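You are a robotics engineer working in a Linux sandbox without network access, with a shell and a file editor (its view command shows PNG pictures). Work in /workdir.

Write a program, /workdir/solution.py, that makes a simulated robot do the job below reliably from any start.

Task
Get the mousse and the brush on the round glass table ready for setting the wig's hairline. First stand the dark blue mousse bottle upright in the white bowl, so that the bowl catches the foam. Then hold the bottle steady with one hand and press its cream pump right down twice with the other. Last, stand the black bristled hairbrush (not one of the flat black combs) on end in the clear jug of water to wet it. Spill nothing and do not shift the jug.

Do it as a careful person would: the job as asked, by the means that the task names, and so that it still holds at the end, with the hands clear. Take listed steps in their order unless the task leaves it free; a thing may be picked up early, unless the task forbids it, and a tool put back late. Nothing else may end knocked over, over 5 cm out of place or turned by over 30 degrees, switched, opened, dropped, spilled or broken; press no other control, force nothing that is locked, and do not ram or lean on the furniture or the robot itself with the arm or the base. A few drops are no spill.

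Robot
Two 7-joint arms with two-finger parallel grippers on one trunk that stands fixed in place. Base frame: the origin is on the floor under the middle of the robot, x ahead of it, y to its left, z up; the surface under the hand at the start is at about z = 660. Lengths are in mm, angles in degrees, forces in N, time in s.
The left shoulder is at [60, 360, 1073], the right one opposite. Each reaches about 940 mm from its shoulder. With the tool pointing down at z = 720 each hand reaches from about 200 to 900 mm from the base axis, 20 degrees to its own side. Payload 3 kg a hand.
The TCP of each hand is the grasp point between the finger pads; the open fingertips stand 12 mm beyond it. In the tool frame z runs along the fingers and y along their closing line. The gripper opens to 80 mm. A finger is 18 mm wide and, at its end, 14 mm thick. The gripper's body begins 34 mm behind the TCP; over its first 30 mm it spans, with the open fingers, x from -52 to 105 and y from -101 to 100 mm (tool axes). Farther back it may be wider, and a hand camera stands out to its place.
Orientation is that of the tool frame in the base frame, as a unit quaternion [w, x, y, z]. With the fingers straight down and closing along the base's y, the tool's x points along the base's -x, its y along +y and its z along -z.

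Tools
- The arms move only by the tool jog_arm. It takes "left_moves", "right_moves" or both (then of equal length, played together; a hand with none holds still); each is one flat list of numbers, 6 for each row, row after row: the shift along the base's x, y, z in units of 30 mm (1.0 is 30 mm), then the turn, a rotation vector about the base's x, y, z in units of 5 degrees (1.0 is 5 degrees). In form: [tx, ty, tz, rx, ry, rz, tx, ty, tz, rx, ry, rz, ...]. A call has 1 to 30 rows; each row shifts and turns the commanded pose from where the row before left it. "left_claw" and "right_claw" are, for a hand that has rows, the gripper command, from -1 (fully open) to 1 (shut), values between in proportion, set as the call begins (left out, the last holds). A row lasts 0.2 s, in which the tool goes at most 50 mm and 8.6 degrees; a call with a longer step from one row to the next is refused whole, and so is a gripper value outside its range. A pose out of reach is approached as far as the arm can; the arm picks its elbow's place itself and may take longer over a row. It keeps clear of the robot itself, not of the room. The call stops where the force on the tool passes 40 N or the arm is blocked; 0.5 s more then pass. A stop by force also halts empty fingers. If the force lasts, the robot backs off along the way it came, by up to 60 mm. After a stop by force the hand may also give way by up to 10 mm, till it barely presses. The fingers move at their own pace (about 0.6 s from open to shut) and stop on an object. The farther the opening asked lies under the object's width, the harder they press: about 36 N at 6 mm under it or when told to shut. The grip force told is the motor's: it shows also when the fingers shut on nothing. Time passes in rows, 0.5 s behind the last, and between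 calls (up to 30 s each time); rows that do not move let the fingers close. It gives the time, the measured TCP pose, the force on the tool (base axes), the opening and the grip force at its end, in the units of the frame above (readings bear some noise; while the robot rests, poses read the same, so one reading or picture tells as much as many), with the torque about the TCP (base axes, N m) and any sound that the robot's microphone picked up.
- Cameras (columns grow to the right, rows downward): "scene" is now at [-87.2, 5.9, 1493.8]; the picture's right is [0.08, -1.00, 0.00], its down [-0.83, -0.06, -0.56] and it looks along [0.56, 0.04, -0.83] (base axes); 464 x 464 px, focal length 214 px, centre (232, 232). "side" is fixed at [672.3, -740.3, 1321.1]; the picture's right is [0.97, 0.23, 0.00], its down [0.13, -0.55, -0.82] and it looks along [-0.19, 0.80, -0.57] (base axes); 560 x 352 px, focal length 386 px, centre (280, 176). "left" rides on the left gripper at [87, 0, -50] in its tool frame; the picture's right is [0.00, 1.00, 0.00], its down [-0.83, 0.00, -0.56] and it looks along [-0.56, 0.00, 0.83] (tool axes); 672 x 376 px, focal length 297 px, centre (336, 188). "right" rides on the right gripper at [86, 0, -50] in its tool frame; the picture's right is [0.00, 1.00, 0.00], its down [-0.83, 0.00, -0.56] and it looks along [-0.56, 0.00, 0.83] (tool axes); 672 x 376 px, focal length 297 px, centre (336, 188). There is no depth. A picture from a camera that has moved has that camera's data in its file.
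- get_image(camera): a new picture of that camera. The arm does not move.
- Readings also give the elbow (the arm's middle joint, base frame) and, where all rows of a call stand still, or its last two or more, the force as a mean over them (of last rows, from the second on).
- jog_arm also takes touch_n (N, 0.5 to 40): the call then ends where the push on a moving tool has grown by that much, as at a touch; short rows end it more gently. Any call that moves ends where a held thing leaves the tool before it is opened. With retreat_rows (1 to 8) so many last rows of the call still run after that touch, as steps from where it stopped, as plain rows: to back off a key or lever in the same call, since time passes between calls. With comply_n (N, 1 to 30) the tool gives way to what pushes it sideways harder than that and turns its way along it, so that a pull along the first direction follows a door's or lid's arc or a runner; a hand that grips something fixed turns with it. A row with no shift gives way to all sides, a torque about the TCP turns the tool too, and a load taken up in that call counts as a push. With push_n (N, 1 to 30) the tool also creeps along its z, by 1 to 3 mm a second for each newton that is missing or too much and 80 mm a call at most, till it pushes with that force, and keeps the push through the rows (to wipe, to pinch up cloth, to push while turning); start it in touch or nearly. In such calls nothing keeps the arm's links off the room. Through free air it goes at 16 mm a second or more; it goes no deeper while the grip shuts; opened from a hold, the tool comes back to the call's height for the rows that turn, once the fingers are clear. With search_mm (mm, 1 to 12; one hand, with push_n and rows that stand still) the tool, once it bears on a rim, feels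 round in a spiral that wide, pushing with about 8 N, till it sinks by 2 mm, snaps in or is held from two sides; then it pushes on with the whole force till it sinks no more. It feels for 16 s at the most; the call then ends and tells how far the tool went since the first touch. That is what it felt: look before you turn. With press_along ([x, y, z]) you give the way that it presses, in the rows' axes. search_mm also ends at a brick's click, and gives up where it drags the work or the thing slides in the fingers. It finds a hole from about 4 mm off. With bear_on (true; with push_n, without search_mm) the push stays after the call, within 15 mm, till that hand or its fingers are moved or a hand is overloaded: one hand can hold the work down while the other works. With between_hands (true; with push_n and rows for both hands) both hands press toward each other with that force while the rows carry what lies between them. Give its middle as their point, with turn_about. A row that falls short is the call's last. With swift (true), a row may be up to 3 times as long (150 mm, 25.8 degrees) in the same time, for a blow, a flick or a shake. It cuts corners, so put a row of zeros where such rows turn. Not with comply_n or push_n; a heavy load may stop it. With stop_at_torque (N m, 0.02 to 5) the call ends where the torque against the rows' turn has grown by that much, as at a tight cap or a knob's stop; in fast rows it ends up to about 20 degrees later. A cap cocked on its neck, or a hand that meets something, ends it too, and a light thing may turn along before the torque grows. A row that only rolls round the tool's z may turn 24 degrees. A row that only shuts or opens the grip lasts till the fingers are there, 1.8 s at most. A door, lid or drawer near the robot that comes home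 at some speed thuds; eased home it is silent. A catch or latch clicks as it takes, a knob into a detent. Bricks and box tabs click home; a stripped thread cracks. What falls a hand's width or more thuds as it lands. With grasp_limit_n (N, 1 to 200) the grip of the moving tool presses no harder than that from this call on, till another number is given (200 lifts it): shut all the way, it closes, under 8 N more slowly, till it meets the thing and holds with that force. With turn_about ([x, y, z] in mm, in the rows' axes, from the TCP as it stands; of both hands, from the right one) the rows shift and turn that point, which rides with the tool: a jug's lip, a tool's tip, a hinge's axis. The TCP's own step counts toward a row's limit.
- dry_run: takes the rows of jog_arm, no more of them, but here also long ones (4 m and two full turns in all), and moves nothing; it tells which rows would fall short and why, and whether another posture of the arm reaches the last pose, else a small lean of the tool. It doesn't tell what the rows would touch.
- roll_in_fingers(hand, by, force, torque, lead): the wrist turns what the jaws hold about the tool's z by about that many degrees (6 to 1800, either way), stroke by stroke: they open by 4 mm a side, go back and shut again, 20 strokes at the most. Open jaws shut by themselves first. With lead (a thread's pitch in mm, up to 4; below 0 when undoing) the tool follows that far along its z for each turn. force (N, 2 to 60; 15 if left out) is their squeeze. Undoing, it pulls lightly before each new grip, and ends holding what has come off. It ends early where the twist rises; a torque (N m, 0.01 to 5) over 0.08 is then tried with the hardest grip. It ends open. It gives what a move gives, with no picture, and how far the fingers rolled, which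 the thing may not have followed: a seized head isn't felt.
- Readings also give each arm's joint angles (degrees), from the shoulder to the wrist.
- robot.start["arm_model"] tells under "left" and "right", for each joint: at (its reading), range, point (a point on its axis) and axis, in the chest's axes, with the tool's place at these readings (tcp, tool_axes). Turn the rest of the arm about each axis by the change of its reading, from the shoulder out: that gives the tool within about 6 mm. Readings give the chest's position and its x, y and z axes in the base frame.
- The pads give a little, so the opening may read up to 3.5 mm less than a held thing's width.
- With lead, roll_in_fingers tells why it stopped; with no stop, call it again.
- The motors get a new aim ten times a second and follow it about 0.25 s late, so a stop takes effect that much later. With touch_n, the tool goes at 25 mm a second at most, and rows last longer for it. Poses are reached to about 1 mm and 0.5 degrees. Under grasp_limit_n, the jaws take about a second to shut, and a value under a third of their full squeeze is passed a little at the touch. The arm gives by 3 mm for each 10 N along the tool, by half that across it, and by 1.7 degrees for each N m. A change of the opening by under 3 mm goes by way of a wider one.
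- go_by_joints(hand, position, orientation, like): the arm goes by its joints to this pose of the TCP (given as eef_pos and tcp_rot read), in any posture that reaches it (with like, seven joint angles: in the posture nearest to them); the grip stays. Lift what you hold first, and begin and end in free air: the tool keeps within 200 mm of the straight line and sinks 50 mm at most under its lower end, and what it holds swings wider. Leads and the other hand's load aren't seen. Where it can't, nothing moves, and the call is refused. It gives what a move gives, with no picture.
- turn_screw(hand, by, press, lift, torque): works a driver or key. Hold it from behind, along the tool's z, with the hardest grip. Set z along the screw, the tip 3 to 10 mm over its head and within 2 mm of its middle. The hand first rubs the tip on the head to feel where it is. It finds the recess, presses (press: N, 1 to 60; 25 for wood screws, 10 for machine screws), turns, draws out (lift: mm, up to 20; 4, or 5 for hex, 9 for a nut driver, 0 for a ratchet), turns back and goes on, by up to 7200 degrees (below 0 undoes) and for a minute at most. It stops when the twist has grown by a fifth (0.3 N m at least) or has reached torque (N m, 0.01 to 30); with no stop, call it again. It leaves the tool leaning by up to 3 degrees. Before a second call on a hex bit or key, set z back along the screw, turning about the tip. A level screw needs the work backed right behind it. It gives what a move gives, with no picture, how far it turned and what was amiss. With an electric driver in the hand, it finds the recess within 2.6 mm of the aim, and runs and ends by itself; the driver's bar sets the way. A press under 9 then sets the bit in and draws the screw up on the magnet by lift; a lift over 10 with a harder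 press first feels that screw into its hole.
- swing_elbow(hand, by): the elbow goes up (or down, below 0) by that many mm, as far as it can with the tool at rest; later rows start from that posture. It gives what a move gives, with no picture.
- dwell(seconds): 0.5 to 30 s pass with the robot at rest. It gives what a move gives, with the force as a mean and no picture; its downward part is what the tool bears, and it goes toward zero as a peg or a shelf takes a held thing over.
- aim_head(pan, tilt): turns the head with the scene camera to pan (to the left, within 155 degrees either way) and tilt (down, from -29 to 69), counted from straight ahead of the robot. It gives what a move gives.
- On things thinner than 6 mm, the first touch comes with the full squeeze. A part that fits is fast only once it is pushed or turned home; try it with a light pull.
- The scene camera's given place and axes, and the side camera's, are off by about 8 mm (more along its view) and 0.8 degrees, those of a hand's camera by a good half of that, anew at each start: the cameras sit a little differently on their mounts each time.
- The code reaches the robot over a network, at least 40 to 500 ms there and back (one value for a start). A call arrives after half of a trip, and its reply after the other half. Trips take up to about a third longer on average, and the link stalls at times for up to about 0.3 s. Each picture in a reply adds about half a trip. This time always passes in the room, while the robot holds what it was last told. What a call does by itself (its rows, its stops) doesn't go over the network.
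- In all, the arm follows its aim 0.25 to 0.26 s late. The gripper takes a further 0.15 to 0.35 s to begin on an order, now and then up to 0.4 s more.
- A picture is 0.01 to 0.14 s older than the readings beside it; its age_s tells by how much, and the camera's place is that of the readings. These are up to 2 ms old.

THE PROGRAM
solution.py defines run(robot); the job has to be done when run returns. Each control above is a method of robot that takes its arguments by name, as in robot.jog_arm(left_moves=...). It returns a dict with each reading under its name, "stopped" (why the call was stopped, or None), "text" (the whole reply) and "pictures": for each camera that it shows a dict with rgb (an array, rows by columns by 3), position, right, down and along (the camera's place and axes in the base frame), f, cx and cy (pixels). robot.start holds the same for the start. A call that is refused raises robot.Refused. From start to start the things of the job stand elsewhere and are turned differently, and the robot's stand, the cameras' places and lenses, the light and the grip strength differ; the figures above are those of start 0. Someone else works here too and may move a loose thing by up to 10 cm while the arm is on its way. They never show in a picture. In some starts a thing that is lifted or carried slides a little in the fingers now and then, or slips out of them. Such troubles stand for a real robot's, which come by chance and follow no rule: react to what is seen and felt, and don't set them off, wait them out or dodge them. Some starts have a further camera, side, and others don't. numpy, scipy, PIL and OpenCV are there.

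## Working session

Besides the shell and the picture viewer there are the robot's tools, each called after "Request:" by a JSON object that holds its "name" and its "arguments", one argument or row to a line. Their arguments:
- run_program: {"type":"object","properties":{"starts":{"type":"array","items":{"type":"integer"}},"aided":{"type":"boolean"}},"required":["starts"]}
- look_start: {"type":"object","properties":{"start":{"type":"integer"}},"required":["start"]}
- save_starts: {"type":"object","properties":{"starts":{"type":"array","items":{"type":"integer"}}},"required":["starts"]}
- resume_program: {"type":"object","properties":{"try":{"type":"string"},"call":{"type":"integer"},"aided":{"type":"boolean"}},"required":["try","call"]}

Start 0 reads:
t: 0.0
left_eef_pos: [602.7, 276.5, 1014.5]
left_tcp_rot: [0.0, 0.0, 1.0, 0.0]
left_ft_force: [-0.1, 0.1, 0.4]
left_moment: [-0.02, 0.02, 0.0]
left_opening: 80.1
left_gripper_force: 0.0
left_joint angles: [5.2, 3.8, 3.6, 122.5, -0.3, 53.6, 9.0]
left_elbow: [163.9, 346.7, 1383.2]
right_eef_pos: [652.5, -213.4, 1047.8]
right_tcp_rot: [0.0, 0.0, 1.0, 0.0]
right_ft_force: [0.3, 0.0, -0.5]
right_moment: [0.02, 0.0, 0.01]
right_opening: 80.2
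right_gripper_force: 0.1
right_joint angles: [9.6, 11.8, 4.6, 106.7, -1.1, 61.5, 14.6]
right_elbow: [202.2, -332.0, 1362.9]
chest position: [0.1, -0.0, 1073.2]
chest axes: [[1.0, 0.0004, 0.0], [-0.0004, 1.0, 0.0], [0.0, 0.0, 1.0]]
head pan, tilt: [4.4, 55.9]
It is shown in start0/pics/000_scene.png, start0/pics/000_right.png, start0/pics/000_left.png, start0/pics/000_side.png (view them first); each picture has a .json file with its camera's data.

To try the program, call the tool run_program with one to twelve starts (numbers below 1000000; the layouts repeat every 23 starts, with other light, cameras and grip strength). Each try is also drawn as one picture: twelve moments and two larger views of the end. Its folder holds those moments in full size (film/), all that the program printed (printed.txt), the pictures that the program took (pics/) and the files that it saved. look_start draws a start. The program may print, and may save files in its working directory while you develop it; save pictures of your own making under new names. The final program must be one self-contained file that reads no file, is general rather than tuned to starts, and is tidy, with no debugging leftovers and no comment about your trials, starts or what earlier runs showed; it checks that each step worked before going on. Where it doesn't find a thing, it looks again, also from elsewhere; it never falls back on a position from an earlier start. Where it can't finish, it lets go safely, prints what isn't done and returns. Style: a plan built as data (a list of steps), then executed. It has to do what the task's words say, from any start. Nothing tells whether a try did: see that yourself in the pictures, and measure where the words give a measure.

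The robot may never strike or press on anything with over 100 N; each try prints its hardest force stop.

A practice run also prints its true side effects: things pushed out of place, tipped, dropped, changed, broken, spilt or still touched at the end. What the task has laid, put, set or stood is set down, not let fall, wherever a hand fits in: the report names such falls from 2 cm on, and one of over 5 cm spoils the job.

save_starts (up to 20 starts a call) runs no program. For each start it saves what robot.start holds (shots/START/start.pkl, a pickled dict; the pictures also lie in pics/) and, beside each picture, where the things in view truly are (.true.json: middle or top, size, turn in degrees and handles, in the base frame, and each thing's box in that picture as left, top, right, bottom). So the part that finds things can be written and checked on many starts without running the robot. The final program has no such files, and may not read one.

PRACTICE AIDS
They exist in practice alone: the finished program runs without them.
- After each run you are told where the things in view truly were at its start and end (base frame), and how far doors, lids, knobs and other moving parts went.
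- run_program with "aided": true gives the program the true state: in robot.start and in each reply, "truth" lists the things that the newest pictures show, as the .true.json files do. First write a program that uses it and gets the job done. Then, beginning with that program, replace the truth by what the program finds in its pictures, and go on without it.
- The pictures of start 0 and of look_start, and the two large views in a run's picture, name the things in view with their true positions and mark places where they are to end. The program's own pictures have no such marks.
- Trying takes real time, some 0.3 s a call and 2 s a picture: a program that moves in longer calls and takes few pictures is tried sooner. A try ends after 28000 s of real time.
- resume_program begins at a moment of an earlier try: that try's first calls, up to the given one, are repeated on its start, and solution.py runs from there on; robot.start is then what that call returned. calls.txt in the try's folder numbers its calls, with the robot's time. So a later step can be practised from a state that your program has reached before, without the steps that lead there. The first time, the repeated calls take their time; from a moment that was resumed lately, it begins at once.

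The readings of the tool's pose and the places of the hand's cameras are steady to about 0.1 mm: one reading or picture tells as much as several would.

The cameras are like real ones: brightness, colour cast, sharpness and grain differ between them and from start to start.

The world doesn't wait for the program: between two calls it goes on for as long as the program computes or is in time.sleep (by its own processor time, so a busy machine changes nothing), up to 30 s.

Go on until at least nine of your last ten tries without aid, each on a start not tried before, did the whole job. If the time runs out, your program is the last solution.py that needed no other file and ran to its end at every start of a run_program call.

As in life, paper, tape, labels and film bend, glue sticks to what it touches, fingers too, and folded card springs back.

```bash
cd /workdir; ls -laR . | head -50; cat start0/pics/*.json; nproc; python3 -V; pip list 2>/dev/null
```

```text
.:
total 16
drwxr-xr-x  4 agent agent 4096 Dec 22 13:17 .
drwxr-xr-x 22 root  root  4096 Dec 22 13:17 ..
drwxr-xr-x  2 agent agent 4096 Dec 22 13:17 pics
drwxr-xr-x  3 agent agent 4096 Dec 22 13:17 start0

./pics:
total 8
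drwxr-xr-x 2 agent agent 4096 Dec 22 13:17 .
drwxr-xr-x 4 agent agent 4096 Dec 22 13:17 ..

./start0:
total 12
drwxr-xr-x 3 agent agent 4096 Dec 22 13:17 .
drwxr-xr-x 4 agent agent 4096 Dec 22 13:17 ..
drwxr-xr-x 2 agent agent 4096 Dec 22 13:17 pics

./start0/pics:
total 1360
drwxr-xr-x 2 agent agent   4096 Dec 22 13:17 .
drwxr-xr-x 3 agent agent   4096 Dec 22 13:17 ..
-rw-r--r-- 1 agent agent    192 Jan  1  1970 000_left.json
-rw-r--r-- 1 agent agent 391137 Jan  1  1970 000_left.png
-rw-r--r-- 1 agent agent    194 Jan  1  1970 000_right.json
-rw-r--r-- 1 agent agent 315836 Jan  1  1970 000_right.png
-rw-r--r-- 1 agent agent    193 Jan  1  1970 000_scene.json
-rw-r--r-- 1 agent agent 328864 Jan  1  1970 000_scene.png
-rw-r--r-- 1 agent agent    196 Jan  1  1970 000_side.json
-rw-r--r-- 1 agent agent 322519 Jan  1  1970 000_side.png
{"position": [515.5, 276.3, 1064.0], "right": [-0.0013, 1.0, -0.0003], "down": [0.8272, 0.0013, 0.562], "along": [0.562, 0.0005, -0.8272], "f": 297.4, "cx": 336.0, "cy": 188.0, "age_s": 0.025}{"position": [566.6, -214.8, 1098.1], "right": [-0.001, 1.0, -0.0003], "down": [0.8273, 0.0011, 0.5618], "along": [0.5618, 0.0002, -0.8273], "f": 297.4, "cx": 336.0, "cy": 188.0, "age_s": 0.039}{"position": [-87.2, 5.9, 1493.8], "right": [0.0772, -0.997, 0.0], "down": [-0.8256, -0.0639, -0.5606], "along": [0.5589, 0.0433, -0.8281], "f": 213.9, "cx": 232.0, "cy": 232.0, "age_s": 0.049}{"position": [672.3, -740.3, 1321.1], "right": [0.9729, 0.2313, 0.0], "down": [0.1311, -0.5515, -0.8238], "along": [-0.1905, 0.8014, -0.5669], "f": 386.1, "cx": 280.0, "cy": 176.0, "age_s": 0.103}2
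Python 3.13.15
```

View /workdir/start0/pics/000_scene.png

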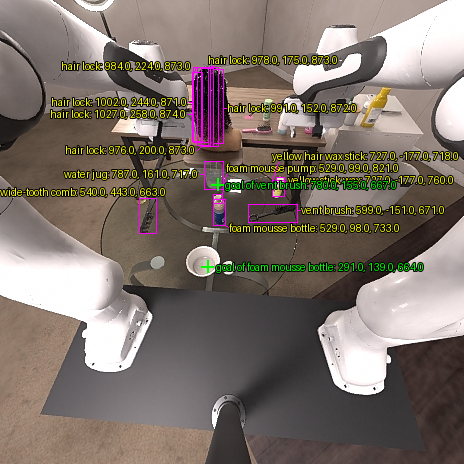

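View /workdir/start0/pics/000_right.png

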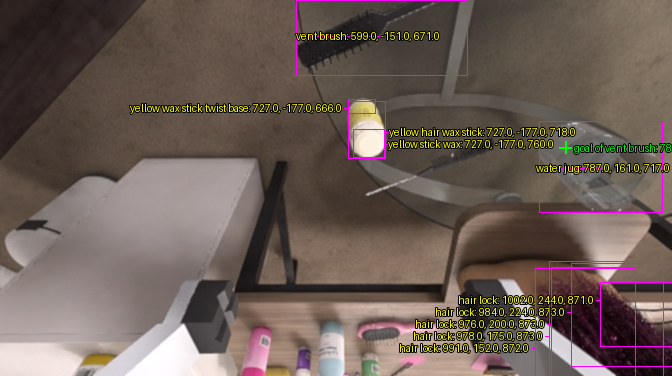

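View /workdir/start0/pics/000_left.png

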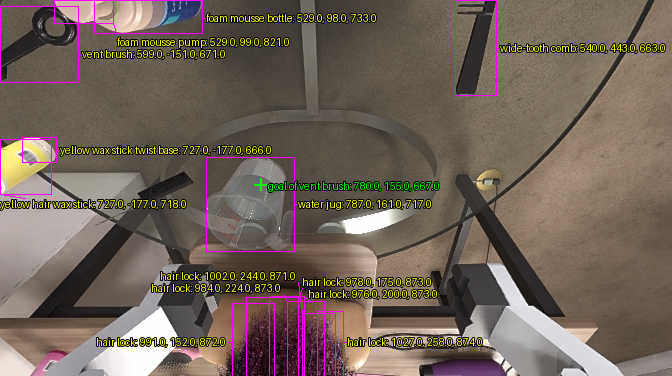

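View /workdir/start0/pics/000_side.png

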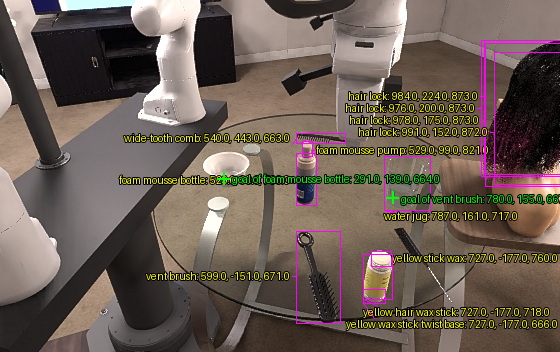

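Request:
{"name": "save_starts", "arguments": {
  "starts": [0,1,2,3,4,5,6,7,8,9,10,11,12,13,14,15,16,17,18,19]
}}

```text
shots/0: start.pkl, pics/000_scene.true.json, pics/000_right.true.json, pics/000_left.true.json, pics/000_side.true.json
shots/1: start.pkl, pics/000_scene.true.json, pics/000_right.true.json, pics/000_left.true.json, pics/000_side.true.json
shots/2: start.pkl, pics/000_scene.true.json, pics/000_right.true.json, pics/000_left.true.json, pics/000_side.true.json
shots/3: start.pkl, pics/000_scene.true.json, pics/000_right.true.json, pics/000_left.true.json, pics/000_side.true.json
shots/4: start.pkl, pics/000_scene.true.json, pics/000_right.true.json, pics/000_left.true.json, pics/000_side.true.json
shots/5: start.pkl, pics/000_scene.true.json, pics/000_right.true.json, pics/000_left.true.json, pics/000_side.true.json
shots/6: start.pkl, pics/000_scene.true.json, pics/000_right.true.json, pics/000_left.true.json, pics/000_side.true.json
shots/7: start.pkl, pics/000_scene.true.json, pics/000_right.true.json, pics/000_left.true.json, pics/000_side.true.json
shots/8: start.pkl, pics/000_scene.true.json, pics/000_right.true.json, pics/000_left.true.json, pics/000_side.true.json
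shots/9: start.pkl, pics/000_scene.true.json, pics/000_right.true.json, pics/000_left.true.json, pics/000_side.true.json
shots/10: start.pkl, pics/000_scene.true.json, pics/000_right.true.json, pics/000_left.true.json, pics/000_side.true.json
shots/11: start.pkl, pics/000_scene.true.json, pics/000_right.true.json, pics/000_left.true.json, pics/000_side.true.json
shots/12: start.pkl, pics/000_scene.true.json, pics/000_right.true.json, pics/000_left.true.json, pics/000_side.true.json
shots/13: start.pkl, pics/000_scene.true.json, pics/000_right.true.json, pics/000_left.true.json, pics/000_side.true.json
shots/14: start.pkl, pics/000_scene.true.json, pics/000_right.true.json, pics/000_left.true.json, pics/000_side.true.json
shots/15: start.pkl, pics/000_scene.true.json, pics/000_right.true.json, pics/000_left.true.json, pics/000_side.true.json
shots/16: start.pkl, pics/000_scene.true.json, pics/000_right.true.json, pics/000_left.true.json, pics/000_side.true.json
shots/17: start.pkl, pics/000_scene.true.json, pics/000_right.true.json, pics/000_left.true.json, pics/000_side.true.json
shots/18: start.pkl, pics/000_scene.true.json, pics/000_right.true.json, pics/000_left.true.json, pics/000_side.true.json
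shots/19: start.pkl, pics/000_scene.true.json, pics/000_right.true.json, pics/000_left.true.json, pics/000_side.true.json
```

```bash
cd /workdir; ls -R shots | head -40; cat shots/0/pics/*scene.true.json
```

```text
shots:
0
1
10
11
12
13
14
15
16
17
18
19
2
3
4
5
6
7
8
9

shots/0:
pics
start.pkl

shots/0/pics:
000_left.json
000_left.png
000_left.true.json
000_right.json
000_right.png
000_right.true.json
000_scene.json
000_scene.png
000_scene.true.json
000_side.json
000_side.png
000_side.true.json

{"time_s": 0.0, "things": [{"name": "foam mousse bottle", "centre": [529.0, 98.0, 733.0], "size": [49.0, 49.0, 146.0], "yaw": -161.0, "tilt": 0, "foot_top_z": [660.0, 806.0], "box": [213, 199, 225, 225]}, {"name": "tint bowl", "top": [291.0, 139.0, 664.0], "size": [65.0, 65.0], "yaw": 50.0}, {"name": "foam mousse pump", "centre": [529.0, 99.0, 821.0], "handles": [[529.0, 98.0, 833.0]], "moves": "slides", "axis": [0.0, 0.0, -1.0], "now": -0.0, "shut_open": [0.0, 13.0], "box": [213, 194, 222, 203]}, {"name": "vent brush", "centre": [599.0, -151.0, 671.0], "size": [255.0, 48.0, 27.0], "yaw": -67.0, "tilt": 0, "foot_top_z": [658.0, 685.0], "box": [248, 204, 297, 222]}, {"name": "water jug", "centre": [787.0, 161.0, 717.0], "size": [133.0, 95.0, 115.0], "yaw": 39.0, "tilt": 0, "foot_top_z": [660.0, 775.0], "handles": [[835.0, 199.0, 723.0]], "box": [204, 161, 223, 189]}, {"name": "yellow stick wax", "centre": [727.0, -177.0, 760.0], "moves": "slides", "axis": [0.0, 0.0, 1.0], "now": 8.0, "shut_open": [0.0, 8.0], "box": [276, 177, 284, 182]}, {"name": "yellow hair wax stick", "centre": [727.0, -177.0, 718.0], "size": [46.0, 46.0, 93.0], "yaw": 68.0, "tilt": 0, "foot_top_z": [672.0, 765.0], "box": [272, 180, 284, 196]}, {"name": "yellow wax stick twist base", "centre": [727.0, -177.0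, 666.0], "handles": [[727.0, -177.0, 665.0]], "moves": "turns", "axis": [0.0, 0.0, 1.0], "pivot": [727.0, -177.0, 665.0], "now": 540.0, "shut_open": [0.0, 540.0]}, {"name": "wide-tooth comb", "centre": [540.0, 443.0, 663.0], "size": [210.0, 46.0, 6.0], "yaw": -180.0, "tilt": 0, "foot_top_z": [660.0, 666.0], "box": [139, 198, 156, 233]}, {"name": "hair lock", "centre": [976.0, 200.0, 873.0], "corners": [[976.0, 200.0, 857.0], [977.0, 200.0, 778.0], [977.0, 200.0, 778.0], [976.0, 200.0, 857.0]], "top_z": 968.0, "box": [201, 68, 213, 146]}, {"name": "hair lock", "centre": [984.0, 224.0, 873.0], "corners": [[984.0, 224.0, 857.0], [984.0, 224.0, 857.0], [985.0, 226.0, 777.0], [985.0, 226.0, 777.0]], "top_z": 968.0, "box": [197, 67, 210, 145]}, {"name": "hair lock", "centre": [978.0, 175.0, 873.0], "corners": [[978.0, 176.0, 857.0], [978.0, 174.0, 777.0], [978.0, 174.0, 777.0], [978.0, 176.0, 857.0]], "top_z": 968.0, "box": [208, 67, 218, 146]}, {"name": "hair lock", "centre": [1002.0, 244.0, 871.0], "corners": [[1001.0, 247.0, 774.0], [1003.0, 243.0, 855.0], [1003.0, 243.0, 855.0], [1001.0, 247.0, 774.0]], "top_z": 968.0, "box": [193, 67, 208, 142]}, {"name": "hair lock", "centre": [991.0, 152.0, 872.0], "corners": [[989.0, 150.0, 775.0], [989.0, 150.0, 775.0], [991.0, 152.0, 856.0], [991.0, 152.0, 856.0]], "top_z": 968.0, "box": [213, 69, 223, 143]}, {"name": "hair lock", "centre": [1027.0, 258.0, 874.0], "corners": [[1024.0, 263.0, 779.0], [1028.0, 256.0, 968.0], [1028.0, 256.0, 968.0], [1024.0, 263.0, 779.0]], "top_z": 968.0, "box": [192, 72, 202, 141]}]}
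```

Request:
{"name": "save_starts", "arguments": {
  "starts": [20,21,22,23,24,25,26,27,28,29,30,31,32,33,34,35,36,37,38,39]
}}

```text
shots/20: start.pkl, pics/000_scene.true.json, pics/000_right.true.json, pics/000_left.true.json, pics/000_side.true.json
shots/21: start.pkl, pics/000_scene.true.json, pics/000_right.true.json, pics/000_left.true.json, pics/000_side.true.json
shots/22: start.pkl, pics/000_scene.true.json, pics/000_right.true.json, pics/000_left.true.json, pics/000_side.true.json
shots/23: start.pkl, pics/000_scene.true.json, pics/000_right.true.json, pics/000_left.true.json, pics/000_side.true.json
shots/24: start.pkl, pics/000_scene.true.json, pics/000_right.true.json, pics/000_left.true.json, pics/000_side.true.json
shots/25: start.pkl, pics/000_scene.true.json, pics/000_right.true.json, pics/000_left.true.json, pics/000_side.true.json
shots/26: start.pkl, pics/000_scene.true.json, pics/000_right.true.json, pics/000_left.true.json, pics/000_side.true.json
shots/27: start.pkl, pics/000_scene.true.json, pics/000_right.true.json, pics/000_left.true.json, pics/000_side.true.json
shots/28: start.pkl, pics/000_scene.true.json, pics/000_right.true.json, pics/000_left.true.json, pics/000_side.true.json
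shots/29: start.pkl, pics/000_scene.true.json, pics/000_right.true.json, pics/000_left.true.json, pics/000_side.true.json
shots/30: start.pkl, pics/000_scene.true.json, pics/000_right.true.json, pics/000_left.true.json, pics/000_side.true.json
shots/31: start.pkl, pics/000_scene.true.json, pics/000_right.true.json, pics/000_left.true.json, pics/000_side.true.json
shots/32: start.pkl, pics/000_scene.true.json, pics/000_right.true.json, pics/000_left.true.json, pics/000_side.true.json
shots/33: start.pkl, pics/000_scene.true.json, pics/000_right.true.json, pics/000_left.true.json, pics/000_side.true.json
shots/34: start.pkl, pics/000_scene.true.json, pics/000_right.true.json, pics/000_left.true.json, pics/000_side.true.json
shots/35: start.pkl, pics/000_scene.true.json, pics/000_right.true.json, pics/000_left.true.json, pics/000_side.true.json
shots/36: start.pkl, pics/000_scene.true.json, pics/000_right.true.json, pics/000_left.true.json, pics/000_side.true.json
shots/37: start.pkl, pics/000_scene.true.json, pics/000_right.true.json, pics/000_left.true.json, pics/000_side.true.json
shots/38: start.pkl, pics/000_scene.true.json, pics/000_right.true.json, pics/000_left.true.json, pics/000_side.true.json
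shots/39: start.pkl, pics/000_scene.true.json, pics/000_right.true.json, pics/000_left.true.json, pics/000_side.true.json
```

```bash
cd /workdir; cat > tab.py <<'E'
import pickle,json,glob,sys
import numpy as np
np.set_printoptions(suppress=True,precision=2,linewidth=200)
d=pickle.load(open('shots/0/start.pkl','rb'))
for k,v in d.items():
    if k!='pictures': print(k,v)
print({k:(v if k!='rgb' else v.shape) for k,v in d['pictures']['left'].items()})
for s in range(40):
    d=pickle.load(open(f'shots/{s}/start.pkl','rb'))
    th={}
    for f in glob.glob(f'shots/{s}/pics/*.true.json'):
        for t in json.load(open(f))['things']: th[t['name']]=t
    o=''
    for n in ['foam mousse bottle','tint bowl','vent brush','water jug','yellow hair wax stick','wide-tooth comb','hair lock']:
        t=th.get(n)
        o+=f" | {n[-6:]} "+(str([int(x) for x in t.get('centre',t.get('top'))])+f" {t.get('yaw')}" if t else '-')
    print(s,o,[n for n in th if n not in ['foam mousse bottle','tint bowl','vent brush','water jug','yellow hair wax stick','wide-tooth comb','hair lock','foam mousse pump','yellow stick wax','yellow wax stick twist base']])
    print('     ',[th[n].get('size') for n in ['foam mousse bottle','tint bowl','vent brush','water jug'] if n in th],list(d['pictures']),d['left_eef_pos'],d['right_eef_pos'],d['chest position'])
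E
python3 tab.py; python3 -c "import cv2,scipy,numpy;print(cv2.__version__,scipy.__version__,numpy.__version__)"; python3 -c "import torch"; python3 -c "import sklearn"; python3 -c "import matplotlib"; which gcc g++ cc; free -g
```

```text
stopped None
text t: 0.0
left_eef_pos: [602.7, 276.5, 1014.5]
left_tcp_rot: [0.0, 0.0, 1.0, 0.0]
left_ft_force: [-0.1, 0.1, 0.4]
left_moment: [-0.02, 0.02, 0.0]
left_opening: 80.1
left_gripper_force: 0.0
left_joint angles: [5.2, 3.8, 3.6, 122.5, -0.3, 53.6, 9.0]
left_elbow: [163.9, 346.7, 1383.2]
right_eef_pos: [652.5, -213.4, 1047.8]
right_tcp_rot: [0.0, 0.0, 1.0, 0.0]
right_ft_force: [0.3, 0.0, -0.5]
right_moment: [0.02, 0.0, 0.01]
right_opening: 80.2
right_gripper_force: 0.1
right_joint angles: [9.6, 11.8, 4.6, 106.7, -1.1, 61.5, 14.6]
right_elbow: [202.2, -332.0, 1362.9]
chest position: [0.1, -0.0, 1073.2]
chest axes: [[1.0, 0.0004, 0.0], [-0.0004, 1.0, 0.0], [0.0, 0.0, 1.0]]
head pan, tilt: [4.4, 55.9]
t 0.0
left_eef_pos [602.7, 276.5, 1014.5]
left_tcp_rot [0.0, 0.0, 1.0, 0.0]
left_ft_force [-0.1, 0.1, 0.4]
left_moment [-0.02, 0.02, 0.0]
left_opening 80.1
left_gripper_force 0.0
left_joint angles [5.2, 3.8, 3.6, 122.5, -0.3, 53.6, 9.0]
left_elbow [163.9, 346.7, 1383.2]
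right_eef_pos [652.5, -213.4, 1047.8]
right_tcp_rot [0.0, 0.0, 1.0, 0.0]
right_ft_force [0.3, 0.0, -0.5]
right_moment [0.02, 0.0, 0.01]
right_opening 80.2
right_gripper_force 0.1
right_joint angles [9.6, 11.8, 4.6, 106.7, -1.1, 61.5, 14.6]
right_elbow [202.2, -332.0, 1362.9]
chest position [0.1, -0.0, 1073.2]
chest axes [[1.0, 0.0004, 0.0], [-0.0004, 1.0, 0.0], [0.0, 0.0, 1.0]]
head pan, tilt [4.4, 55.9]
arm_model {'left': {'at': [5.21, 3.82, 3.61, 122.55, -0.3, 53.65, 9.01], 'range': [[-164.0, 164.0], [-99.0, 99.0], [-164.0, 164.0], [6.0, 174.0], [-164.0, 164.0], [-33.0, 179.0], [-209.0, 119.0]], 'point': [[60.0, 360.0, 0.0], [60.0, 360.0, 0.0], [80.9, 358.1, 315.3], [162.3, 345.5, 309.8], [516.1, 289.9, 148.6], [516.1, 289.9, 148.6], [603.0, 276.2, 41.6]], 'axis': [[0.0, 0.0, -1.0], [0.0908, 0.9959, 0.0], [-0.0663, 0.006, -0.9978], [0.1532, 0.9882, -0.0042], [-0.7954, 0.1258, 0.5928], [0.1563, 0.9877, 0.0], [0.0001, 0.0, 1.0]], 'slides': [False, False, False, False, False, False, False], 'tcp': [603.0, 276.2, -58.4], 'tool_axes': [[-1.0, -0.0004, 0.0001], [-0.0004, 1.0, 0.0], [-0.0001, 0.0, -1.0]]}, 'right': {'at': [9.6, 11.83, 4.58, 106.7, -1.07, 61.51, 14.57], 'range': [[-164.0, 164.0], [-99.0, 99.0], [-164.0, 164.0], [6.0, 174.0], [-164.0, 164.0], [-33.0, 179.0], [-209.0, 119.0]], 'point': [[60.0, -360.0, 0.0], [60.0, -360.0, 0.0], [123.9, -349.2, 309.3], [202.1, -329.3, 292.4], [567.2, -235.8, 181.8], [567.2, -235.8, 181.8], [652.4, -213.6, 74.8]], 'axis': [[0.0, 0.0, 1.0], [-0.1668, 0.986, 0.0], [0.2021, 0.0342, 0.9788], [-0.2433, 0.9698, 0.0164], [0.8506, 0.2215, -0.4769], [-0.2519, 0.9677, 0.0], [0.0001, 0.0001, -1.0]], 'slides': [False, False, False, False, False, False, False], 'tcp': [652.4, -213.6, -25.2], 'tool_axes': [[-1.0, -0.0003, -0.0001], [-0.0003, 1.0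, 0.0001], [0.0001, 0.0001, -1.0]]}}
{'position': array([ 515.5,  276.3, 1064. ]), 'right': array([-0.,  1., -0.]), 'down': array([0.83, 0.  , 0.56]), 'along': array([ 0.56,  0.  , -0.83]), 'f': 297.4, 'cx': 336.0, 'cy': 188.0, 'age_s': 0.025, 'rgb': (376, 672, 3)}
0  | bottle [529, 98, 733] -161.0 | t bowl [291, 139, 664] 50.0 |  brush [599, -151, 671] -67.0 | er jug [787, 161, 717] 39.0 |  stick [727, -177, 718] 68.0 | h comb [540, 443, 663] -180.0 | r lock [1027, 258, 874] None []
      [[49.0, 49.0, 146.0], [65.0, 65.0], [255.0, 48.0, 27.0], [133.0, 95.0, 115.0]] ['scene', 'right', 'left', 'side'] [602.7, 276.5, 1014.5] [652.5, -213.4, 1047.8] [0.1, -0.0, 1073.2]
1  | bottle [673, 174, 733] -45.0 | t bowl [311, 178, 689] 88.0 |  brush [687, -72, 671] 148.0 | er jug [798, 296, 717] -80.0 |  stick [777, -77, 718] 68.0 | h comb - | r lock - []
      [[49.0, 49.0, 146.0], [132.0, 129.0, 57.0], [255.0, 48.0, 27.0], [133.0, 95.0, 115.0]] ['scene', 'right', 'left', 'side'] [482.3, 307.6, 1075.6] [542.1, -97.0, 1028.7] [0.2, 0.0, 1072.8]
2  | bottle [368, 77, 733] 113.0 | t bowl [337, 216, 664] -83.0 |  brush [637, -72, 671] 148.0 | er jug [545, 291, 717] 92.0 |  stick [727, -78, 718] 68.0 | h comb - | r lock - []
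      [[49.0, 49.0, 146.0], [65.0, 65.0], [255.0, 48.0, 27.0], [133.0, 95.0, 115.0]] ['scene', 'right', 'left', 'side'] [531.7, 377.0, 1112.5] [587.5, -88.3, 1121.0] [-0.0, -0.0, 1073.1]
3  | bottle [535, 104, 733] -131.0 | t bowl [305, 171, 664] -6.0 |  brush [556, -199, 671] -163.0 | er jug [557, 280, 717] 115.0 |  stick [727, -177, 718] 68.0 | h comb [540, 443, 663] -180.0 | r lock - []
      [[49.0, 49.0, 146.0], [65.0, 65.0], [255.0, 48.0, 27.0], [133.0, 95.0, 115.0]] ['scene', 'right', 'left', 'side'] [497.8, 381.1, 1104.7] [659.1, -189.3, 1091.4] [-0.1, -0.1, 1073.0]
4  | bottle [740, 66, 733] 139.0 | t bowl [405, -13, 689] 69.0 |  brush [687, -122, 671] 148.0 | er jug [776, 344, 717] 3.0 |  stick [777, -128, 718] 68.0 | h comb - | r lock - []
      [[49.0, 49.0, 146.0], [132.0, 129.0, 57.0], [255.0, 48.0, 27.0], [133.0, 95.0, 115.0]] ['scene', 'right', 'left', 'side'] [467.5, 238.8, 1035.6] [625.0, -180.0, 1078.1] [-0.1, -0.1, 1072.9]
5  | bottle [600, -37, 733] -170.0 | t bowl [408, 54, 664] 26.0 |  brush [637, -122, 671] 148.0 | er jug [763, 163, 717] 4.0 |  stick [727, -127, 718] 68.0 | h comb - | r lock [1002, 294, 871] None ['lace wig']
      [[49.0, 49.0, 146.0], [65.0, 65.0], [255.0, 48.0, 27.0], [133.0, 95.0, 115.0]] ['scene', 'right', 'left', 'side'] [635.4, 203.4, 1114.3] [567.8, -301.9, 1034.3] [0.1, -0.1, 1073.0]
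6  | bottle [668, 67, 733] 110.0 | t bowl [287, 159, 664] -47.0 |  brush [599, -115, 671] 96.0 | er jug [797, 235, 717] -86.0 |  stick - | h comb - | r lock - []
      [[49.0, 49.0, 146.0], [65.0, 65.0], [255.0, 48.0, 27.0], [133.0, 95.0, 115.0]] ['scene', 'right', 'left', 'side'] [492.4, 256.7, 1084.2] [528.0, -163.8, 1121.2] [0.1, 0.0, 1073.0]
7  | bottle [531, 95, 733] 171.0 | t bowl [326, 61, 664] -128.0 |  brush [596, -169, 671] 119.0 | er jug [655, 64, 717] -72.0 |  stick [777, -177, 718] 68.0 | h comb - | r lock - []
      [[49.0, 49.0, 146.0], [65.0, 65.0], [255.0, 48.0, 27.0], [133.0, 95.0, 115.0]] ['scene', 'right', 'left', 'side'] [509.6, 237.0, 1120.9] [581.9, -133.1, 1089.2] [-0.1, -0.1, 1073.3]
8  | bottle [726, 10, 733] 159.0 | t bowl [347, 1, 689] -124.0 |  brush [687, -122, 671] 148.0 | er jug [790, 200, 717] -104.0 |  stick [777, -127, 718] 68.0 | h comb - | r lock - []
      [[49.0, 49.0, 146.0], [132.0, 129.0, 57.0], [255.0, 48.0, 27.0], [133.0, 95.0, 115.0]] ['scene', 'right', 'left', 'side'] [505.5, 175.2, 1021.4] [548.2, -192.7, 1028.6] [-0.0, -0.1, 1073.0]
9  | bottle [527, -37, 733] -105.0 | t bowl [318, 76, 689] 48.0 |  brush [587, -213, 671] -161.0 | er jug [820, 205, 717] -95.0 |  stick - | h comb [590, 443, 663] -180.0 | r lock - []
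      [[49.0, 49.0, 146.0], [132.0, 129.0, 57.0], [255.0, 48.0, 27.0], [133.0, 95.0, 115.0]] ['scene', 'right', 'left', 'side'] [462.5, 222.3, 1022.3] [511.6, -243.2, 1110.8] [-0.1, 0.2, 1072.9]
10  | bottle [586, 72, 733] -32.0 | t bowl [346, 202, 689] 1.0 |  brush [637, -122, 671] 148.0 | er jug [562, 216, 717] 149.0 |  stick [727, -127, 718] 68.0 | h comb - | r lock - []
      [[49.0, 49.0, 146.0], [132.0, 129.0, 57.0], [255.0, 48.0, 27.0], [133.0, 95.0, 115.0]] ['scene', 'right', 'left', 'side'] [535.0, 291.6, 1076.4] [561.0, -136.9, 1031.7] [0.0, 0.1, 1072.9]
11  | bottle [699, 42, 733] 110.0 | t bowl [372, -39, 664] -179.0 |  brush [687, -122, 671] 148.0 | er jug [711, 201, 717] -40.0 |  stick [777, -128, 718] 68.0 | h comb - | r lock - []
      [[49.0, 49.0, 146.0], [65.0, 65.0], [255.0, 48.0, 27.0], [133.0, 95.0, 115.0]] ['scene', 'right', 'left', 'side'] [556.8, 287.7, 1114.6] [553.7, -163.6, 1081.4] [-0.1, 0.1, 1073.1]
12  | bottle [680, 16, 733] 82.0 | t bowl [426, -132, 689] -81.0 |  brush [637, -122, 671] 148.0 | er jug [434, 213, 717] 165.0 |  stick [727, -127, 718] 68.0 | h comb - | r lock - []
      [[49.0, 49.0, 146.0], [132.0, 129.0, 57.0], [255.0, 48.0, 27.0], [133.0, 95.0, 115.0]] ['scene', 'right', 'left', 'side'] [485.2, 172.7, 1094.4] [499.8, -222.1, 1040.1] [0.2, -0.0, 1073.0]
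13  | bottle [425, -81, 733] 134.0 | t bowl [369, 113, 689] 135.0 |  brush [687, -172, 671] 148.0 | er jug [715, 131, 717] -137.0 |  stick [777, -177, 718] 68.0 | h comb [590, 443, 663] -180.0 | r lock - []
      [[49.0, 49.0, 146.0], [132.0, 129.0, 57.0], [255.0, 48.0, 27.0], [133.0, 95.0, 115.0]] ['scene', 'right', 'left', 'side'] [583.4, 206.9, 1041.5] [578.9, -259.8, 1063.0] [0.1, 0.2, 1072.9]
14  | bottle [560, -7, 733] 87.0 | t bowl [298, -74, 664] -17.0 |  brush [687, -272, 671] 148.0 | er jug [745, 182, 717] -129.0 |  stick [777, -278, 718] 68.0 | h comb [590, 343, 663] 180.0 | r lock - []
      [[49.0, 49.0, 146.0], [65.0, 65.0], [255.0, 48.0, 27.0], [133.0, 95.0, 115.0]] ['scene', 'right', 'left', 'side'] [540.1, 210.7, 1032.0] [622.3, -273.1, 1046.7] [-0.1, 0.0, 1073.1]
15  | bottle [491, -53, 733] -141.0 | t bowl [378, 153, 689] 176.0 |  brush [655, -54, 671] 95.0 | er jug [529, 238, 717] -93.0 |  stick [777, -77, 718] 68.0 | h comb - | r lock - []
      [[49.0, 49.0, 146.0], [132.0, 129.0, 57.0], [255.0, 48.0, 27.0], [133.0, 95.0, 115.0]] ['scene', 'right', 'left', 'side'] [486.8, 201.2, 1095.8] [554.3, -211.2, 1040.5] [-0.2, 0.0, 1073.1]
16  | bottle [563, 183, 733] 97.0 | t bowl [327, -49, 689] -74.0 |  brush [487, -58, 671] 97.0 | er jug [633, 83, 717] -171.0 |  stick - | h comb [540, 493, 663] 180.0 | r lock - []
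      [[49.0, 49.0, 146.0], [132.0, 129.0, 57.0], [255.0, 48.0, 27.0], [133.0, 95.0, 115.0]] ['scene', 'right', 'left', 'side'] [502.9, 367.7, 1021.6] [404.9, -67.4, 1084.6] [-0.0, -0.1, 1072.8]
17  | bottle [620, 252, 733] 63.0 | t bowl [358, 66, 689] -180.0 |  brush [540, -82, 671] -173.0 | er jug [771, 237, 717] 177.0 |  stick [777, -77, 718] 68.0 | h comb - | r lock - []
      [[49.0, 49.0, 146.0], [132.0, 129.0, 57.0], [255.0, 48.0, 27.0], [133.0, 95.0, 115.0]] ['scene', 'right', 'left', 'side'] [455.8, 300.7, 1105.5] [482.8, -48.2, 1032.0] [-0.2, -0.1, 1072.9]
18  | bottle [480, -83, 733] 104.0 | t bowl [391, 70, 664] 9.0 |  brush [687, -122, 671] 148.0 | er jug [868, 256, 717] -133.0 |  stick [777, -127, 718] 68.0 | h comb - | r lock - []
      [[49.0, 49.0, 146.0], [65.0, 65.0], [255.0, 48.0, 27.0], [133.0, 95.0, 115.0]] ['scene', 'right', 'left', 'side'] [471.3, 213.3, 1104.3] [553.4, -279.2, 1061.7] [-0.0, -0.0, 1073.0]
19  | bottle [576, 17, 733] 14.0 | t bowl [334, 152, 689] 36.0 |  brush [637, -122, 671] 148.0 | er jug [608, 151, 717] 40.0 |  stick [727, -127, 718] 68.0 | h comb [540, 493, 663] -180.0 | r lock - []
      [[49.0, 49.0, 146.0], [132.0, 129.0, 57.0], [255.0, 48.0, 27.0], [133.0, 95.0, 115.0]] ['scene', 'right', 'left', 'side'] [499.7, 238.5, 1014.7] [557.5, -135.7, 1020.9] [0.2, 0.0, 1073.0]
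20  | bottle [408, -59, 733] 174.0 | t bowl [362, 191, 689] -70.0 |  brush [637, -72, 671] 148.0 | er jug [624, 299, 717] -64.0 |  stick [727, -77, 718] 68.0 | h comb [540, 543, 663] -180.0 | r lock - []
      [[49.0, 49.0, 146.0], [132.0, 129.0, 57.0], [255.0, 48.0, 27.0], [133.0, 95.0, 115.0]] ['scene', 'right', 'left', 'side'] [532.6, 318.3, 1017.5] [639.9, -160.8, 1095.0] [0.1, -0.1, 1073.0]
21  | bottle [623, 192, 733] 146.0 | t bowl [446, -39, 689] 138.0 |  brush [687, -122, 671] 148.0 | er jug [812, 237, 717] -146.0 |  stick [777, -127, 718] 68.0 | h comb [590, 493, 663] -180.0 | r lock - []
      [[49.0, 49.0, 146.0], [132.0, 129.0, 57.0], [255.0, 48.0, 27.0], [133.0, 95.0, 115.0]] ['scene', 'right', 'left', 'side'] [479.2, 325.5, 1049.8] [478.8, -77.8, 1028.0] [-0.0, 0.0, 1073.1]
22  | bottle [729, 128, 733] -57.0 | t bowl [315, -25, 664] -114.0 |  brush [637, -122, 671] 148.0 | er jug [701, 262, 717] -71.0 |  stick [727, -127, 718] 68.0 | h comb - | r lock - ['tail comb']
      [[49.0, 49.0, 146.0], [65.0, 65.0], [255.0, 48.0, 27.0], [133.0, 95.0, 115.0]] ['scene', 'right', 'left', 'side'] [481.1, 280.4, 1063.8] [628.2, -127.7, 1020.8] [-0.0, 0.0, 1073.1]
23  | bottle [529, 98, 733] -161.0 | t bowl [291, 139, 664] 50.0 |  brush [599, -151, 671] -67.0 | er jug [787, 161, 717] 39.0 |  stick [727, -177, 718] 68.0 | h comb - | r lock - []
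      [[49.0, 49.0, 146.0], [65.0, 65.0], [255.0, 48.0, 27.0], [133.0, 95.0, 115.0]] ['scene', 'right', 'left', 'side'] [492.8, 347.7, 1105.2] [636.2, -232.5, 1045.3] [-0.1, -0.0, 1072.8]
24  | bottle [673, 174, 733] -45.0 | t bowl [311, 178, 689] 88.0 |  brush [687, -72, 671] 148.0 | er jug [798, 296, 717] -80.0 |  stick [777, -77, 718] 68.0 | h comb - | r lock - []
      [[49.0, 49.0, 146.0], [132.0, 129.0, 57.0], [255.0, 48.0, 27.0], [133.0, 95.0, 115.0]] ['scene', 'right', 'left', 'side'] [463.3, 321.7, 1085.0] [482.2, -54.8, 1022.4] [-0.1, 0.1, 1073.1]
25  | bottle [368, 77, 733] 113.0 | t bowl [337, 216, 689] -83.0 |  brush [637, -72, 671] 148.0 | er jug [545, 291, 717] 92.0 |  stick [727, -77, 718] 68.0 | h comb [540, 543, 663] -180.0 | r lock - []
      [[49.0, 49.0, 146.0], [132.0, 129.0, 57.0], [255.0, 48.0, 27.0], [133.0, 95.0, 115.0]] ['scene', 'right', 'left', 'side'] [475.2, 415.1, 1032.8] [480.3, -70.4, 1047.3] [-0.0, -0.0, 1073.0]
26  | bottle [535, 104, 733] -131.0 | t bowl [305, 171, 664] -6.0 |  brush [556, -199, 671] -163.0 | er jug [557, 280, 717] 115.0 |  stick [727, -177, 718] 68.0 | h comb [540, 443, 663] -180.0 | r lock - []
      [[49.0, 49.0, 146.0], [65.0, 65.0], [255.0, 48.0, 27.0], [133.0, 95.0, 115.0]] ['scene', 'right', 'left', 'side'] [555.9, 387.8, 1073.7] [675.8, -172.0, 1122.9] [0.3, -0.1, 1073.2]
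27  | bottle [740, 66, 733] 139.0 | t bowl [405, -13, 689] 69.0 |  brush [687, -122, 671] 148.0 | er jug [776, 345, 717] 3.0 |  stick [777, -127, 718] 68.0 | h comb [590, 493, 663] -180.0 | r lock - []
      [[49.0, 49.0, 146.0], [132.0, 129.0, 57.0], [255.0, 48.0, 27.0], [133.0, 95.0, 115.0]] ['scene', 'right', 'left', 'side'] [549.9, 246.8, 1018.7] [521.7, -107.4, 1077.8] [0.0, 0.0, 1073.2]
28  | bottle [600, -38, 733] -170.0 | t bowl [408, 54, 689] 26.0 |  brush [637, -122, 671] 148.0 | er jug [763, 163, 717] 4.0 |  stick [727, -128, 718] 68.0 | h comb - | r lock - []
      [[49.0, 49.0, 146.0], [132.0, 129.0, 57.0], [255.0, 48.0, 27.0], [133.0, 95.0, 115.0]] ['scene', 'right', 'left', 'side'] [541.9, 210.7, 1078.4] [533.6, -197.5, 1112.9] [0.1, -0.2, 1073.0]
29  | bottle [668, 67, 733] 110.0 | t bowl [287, 159, 664] -47.0 |  brush [599, -115, 671] 96.0 | er jug [797, 236, 717] -86.0 |  stick [727, -127, 718] 68.0 | h comb [540, 493, 663] -180.0 | r lock - []
      [[49.0, 49.0, 146.0], [65.0, 65.0], [255.0, 48.0, 27.0], [133.0, 95.0, 115.0]] ['scene', 'right', 'left', 'side'] [556.2, 368.4, 1050.8] [562.6, -132.0, 1045.9] [0.0, 0.1, 1073.1]
30  | bottle [531, 95, 733] 171.0 | t bowl [326, 61, 664] -128.0 |  brush [596, -169, 671] 119.0 | er jug [655, 64, 717] -72.0 |  stick - | h comb - | r lock - []
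      [[49.0, 49.0, 146.0], [65.0, 65.0], [255.0, 48.0, 27.0], [133.0, 95.0, 115.0]] ['scene', 'right', 'left', 'side'] [452.0, 250.9, 1101.9] [493.1, -203.3, 1103.0] [-0.2, 0.1, 1073.0]
31  | bottle [726, 10, 733] 159.0 | t bowl [347, 1, 664] -124.0 |  brush [687, -122, 671] 148.0 | er jug [790, 200, 717] -104.0 |  stick [777, -127, 718] 68.0 | h comb - | r lock - []
      [[49.0, 49.0, 146.0], [65.0, 65.0], [255.0, 48.0, 27.0], [133.0, 95.0, 115.0]] ['scene', 'right', 'left', 'side'] [617.6, 312.4, 1113.6] [651.2, -240.7, 1085.0] [0.0, 0.0, 1073.0]
32  | bottle [527, -37, 733] -105.0 | t bowl [318, 76, 689] 48.0 |  brush [587, -213, 671] -161.0 | er jug [820, 204, 717] -95.0 |  stick - | h comb - | r lock - []
      [[49.0, 49.0, 146.0], [132.0, 129.0, 57.0], [255.0, 48.0, 27.0], [133.0, 95.0, 115.0]] ['scene', 'right', 'left', 'side'] [530.2, 181.9, 1053.6] [528.6, -195.4, 1119.8] [0.0, -0.1, 1073.1]
33  | bottle [586, 72, 733] -32.0 | t bowl [346, 202, 664] 1.0 |  brush [637, -122, 671] 148.0 | er jug [562, 216, 717] 149.0 |  stick [727, -127, 718] 68.0 | h comb - | r lock - []
      [[49.0, 49.0, 146.0], [65.0, 65.0], [255.0, 48.0, 27.0], [133.0, 95.0, 115.0]] ['scene', 'right', 'left', 'side'] [573.2, 332.5, 1092.0] [559.5, -99.2, 1064.1] [-0.1, -0.0, 1072.9]
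34  | bottle [699, 42, 733] 110.0 | t bowl [372, -39, 689] -179.0 |  brush [687, -122, 671] 148.0 | er jug [711, 201, 717] -40.0 |  stick [777, -128, 718] 68.0 | h comb [590, 493, 663] 180.0 | r lock [1052, 294, 871] None []
      [[49.0, 49.0, 146.0], [132.0, 129.0, 57.0], [255.0, 48.0, 27.0], [133.0, 95.0, 115.0]] ['scene', 'right', 'left', 'side'] [631.2, 229.6, 1014.7] [500.8, -196.3, 1029.3] [-0.1, -0.1, 1073.0]
35  | bottle [680, 16, 733] 82.0 | t bowl [426, -132, 689] -81.0 |  brush [637, -122, 671] 148.0 | er jug [434, 213, 717] 165.0 |  stick - | h comb - | r lock - []
      [[49.0, 49.0, 146.0], [132.0, 129.0, 57.0], [255.0, 48.0, 27.0], [133.0, 95.0, 115.0]] ['scene', 'right', 'left', 'side'] [469.5, 246.0, 1079.2] [478.5, -202.8, 1104.2] [0.0, 0.1, 1072.9]
36  | bottle [425, -81, 733] 134.0 | t bowl [369, 113, 664] 135.0 |  brush [687, -172, 671] 148.0 | er jug [715, 131, 717] -137.0 |  stick [777, -177, 718] 68.0 | h comb [590, 443, 663] -180.0 | r lock [1026, 200, 873] None []
      [[49.0, 49.0, 146.0], [65.0, 65.0], [255.0, 48.0, 27.0], [133.0, 95.0, 115.0]] ['scene', 'right', 'left', 'side'] [613.3, 254.4, 1037.7] [521.6, -191.9, 1031.0] [-0.1, -0.1, 1072.9]
37  | bottle [560, -7, 733] 87.0 | t bowl [298, -74, 664] -17.0 |  brush [687, -272, 671] 148.0 | er jug [745, 182, 717] -129.0 |  stick [778, -277, 718] 68.0 | h comb [590, 343, 663] -180.0 | r lock - []
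      [[49.0, 49.0, 146.0], [65.0, 65.0], [255.0, 48.0, 27.0], [133.0, 95.0, 115.0]] ['scene', 'right', 'left', 'side'] [494.1, 164.0, 1033.1] [606.4, -289.4, 1113.8] [0.0, -0.1, 1073.0]
38  | bottle [491, -53, 733] -141.0 | t bowl [378, 153, 664] 176.0 |  brush [655, -54, 671] 95.0 | er jug [529, 237, 717] -93.0 |  stick [777, -78, 718] 68.0 | h comb - | r lock [1028, 275, 873] None []
      [[49.0, 49.0, 146.0], [65.0, 65.0], [255.0, 48.0, 27.0], [133.0, 95.0, 115.0]] ['scene', 'right', 'left', 'side'] [639.0, 277.4, 1087.4] [505.8, -146.2, 1061.8] [-0.2, -0.1, 1073.0]
39  | bottle [563, 183, 733] 97.0 | t bowl [327, -49, 689] -74.0 |  brush [487, -58, 671] 97.0 | er jug [633, 83, 717] -171.0 |  stick - | h comb - | r lock - []
      [[49.0, 49.0, 146.0], [132.0, 129.0, 57.0], [255.0, 48.0, 27.0], [133.0, 95.0, 115.0]] ['scene', 'right', 'left', 'side'] [466.1, 317.6, 1087.3] [406.3, -59.1, 1098.4] [0.2, 0.1, 1073.0]
4.12.0 1.16.1 2.3.5
               total        used        free      shared  buff/cache   available
Mem:               3           0           3           0           0           3
Swap:              0           0           0Traceback (most recent call last):
  File "<string>", line 1, in <module>
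    import torch
ModuleNotFoundError: No module named 'torch'
Traceback (most recent call last):
  File "<string>", line 1, in <module>
    import sklearn
ModuleNotFoundError: No module named 'sklearn'
Traceback (most recent call last):
  File "<string>", line 1, in <module>
    import matplotlib
ModuleNotFoundError: No module named 'matplotlib'
which: no gcc in (/usr/local/sbin:/usr/local/bin:/usr/sbin:/usr/bin:/sbin:/bin)
which: no g++ in (/usr/local/sbin:/usr/local/bin:/usr/sbin:/usr/bin:/sbin:/bin)
which: no cc in (/usr/local/sbin:/usr/local/bin:/usr/sbin:/usr/bin:/sbin:/bin)
```

```bash
cd /workdir; mkdir -p v; cat > mont.py <<'E'
import sys,cv2,numpy as np
def mont(files,out,cols,scale=1.0,crop=None):
    ims=[]
    for f in files:
        im=cv2.imread(f) if isinstance(f,str) else f
        if crop: im=im[crop[1]:crop[3],crop[0]:crop[2]]
        im=cv2.resize(im,None,fx=scale,fy=scale,interpolation=cv2.INTER_CUBIC if scale>1 else cv2.INTER_AREA)
        if isinstance(f,str): cv2.putText(im,f[-34:],(2,12),0,0.4,(0,255,255),1)
        ims.append(im)
    h=max(i.shape[0] for i in ims);w=max(i.shape[1] for i in ims)
    rows=(len(ims)+cols-1)//cols
    M=np.zeros((rows*h,cols*w,3),np.uint8)
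    for k,i in enumerate(ims):
        M[k//cols*h:k//cols*h+i.shape[0],k%cols*w:k%cols*w+i.shape[1]]=i
    cv2.imwrite(out,M)
if __name__=='__main__':
    mont(sys.argv[4:],sys.argv[1],int(sys.argv[2]),float(sys.argv[3]))
E
python3 -c "
from mont import mont
mont([f'shots/{s}/pics/000_scene.png' for s in range(0,9)],'v/a.png',3,2.2,(110,100,370,310))
mont([f'shots/{s}/pics/000_side.png' for s in range(0,9)],'v/b.png',3,1.1)
mont([f'shots/{s}/pics/000_left.png' for s in range(0,9)],'v/c.png',3,1)
mont([f'shots/{s}/pics/000_right.png' for s in range(0,9)],'v/d.png',3,1)
"
```

```text
(no output)
```

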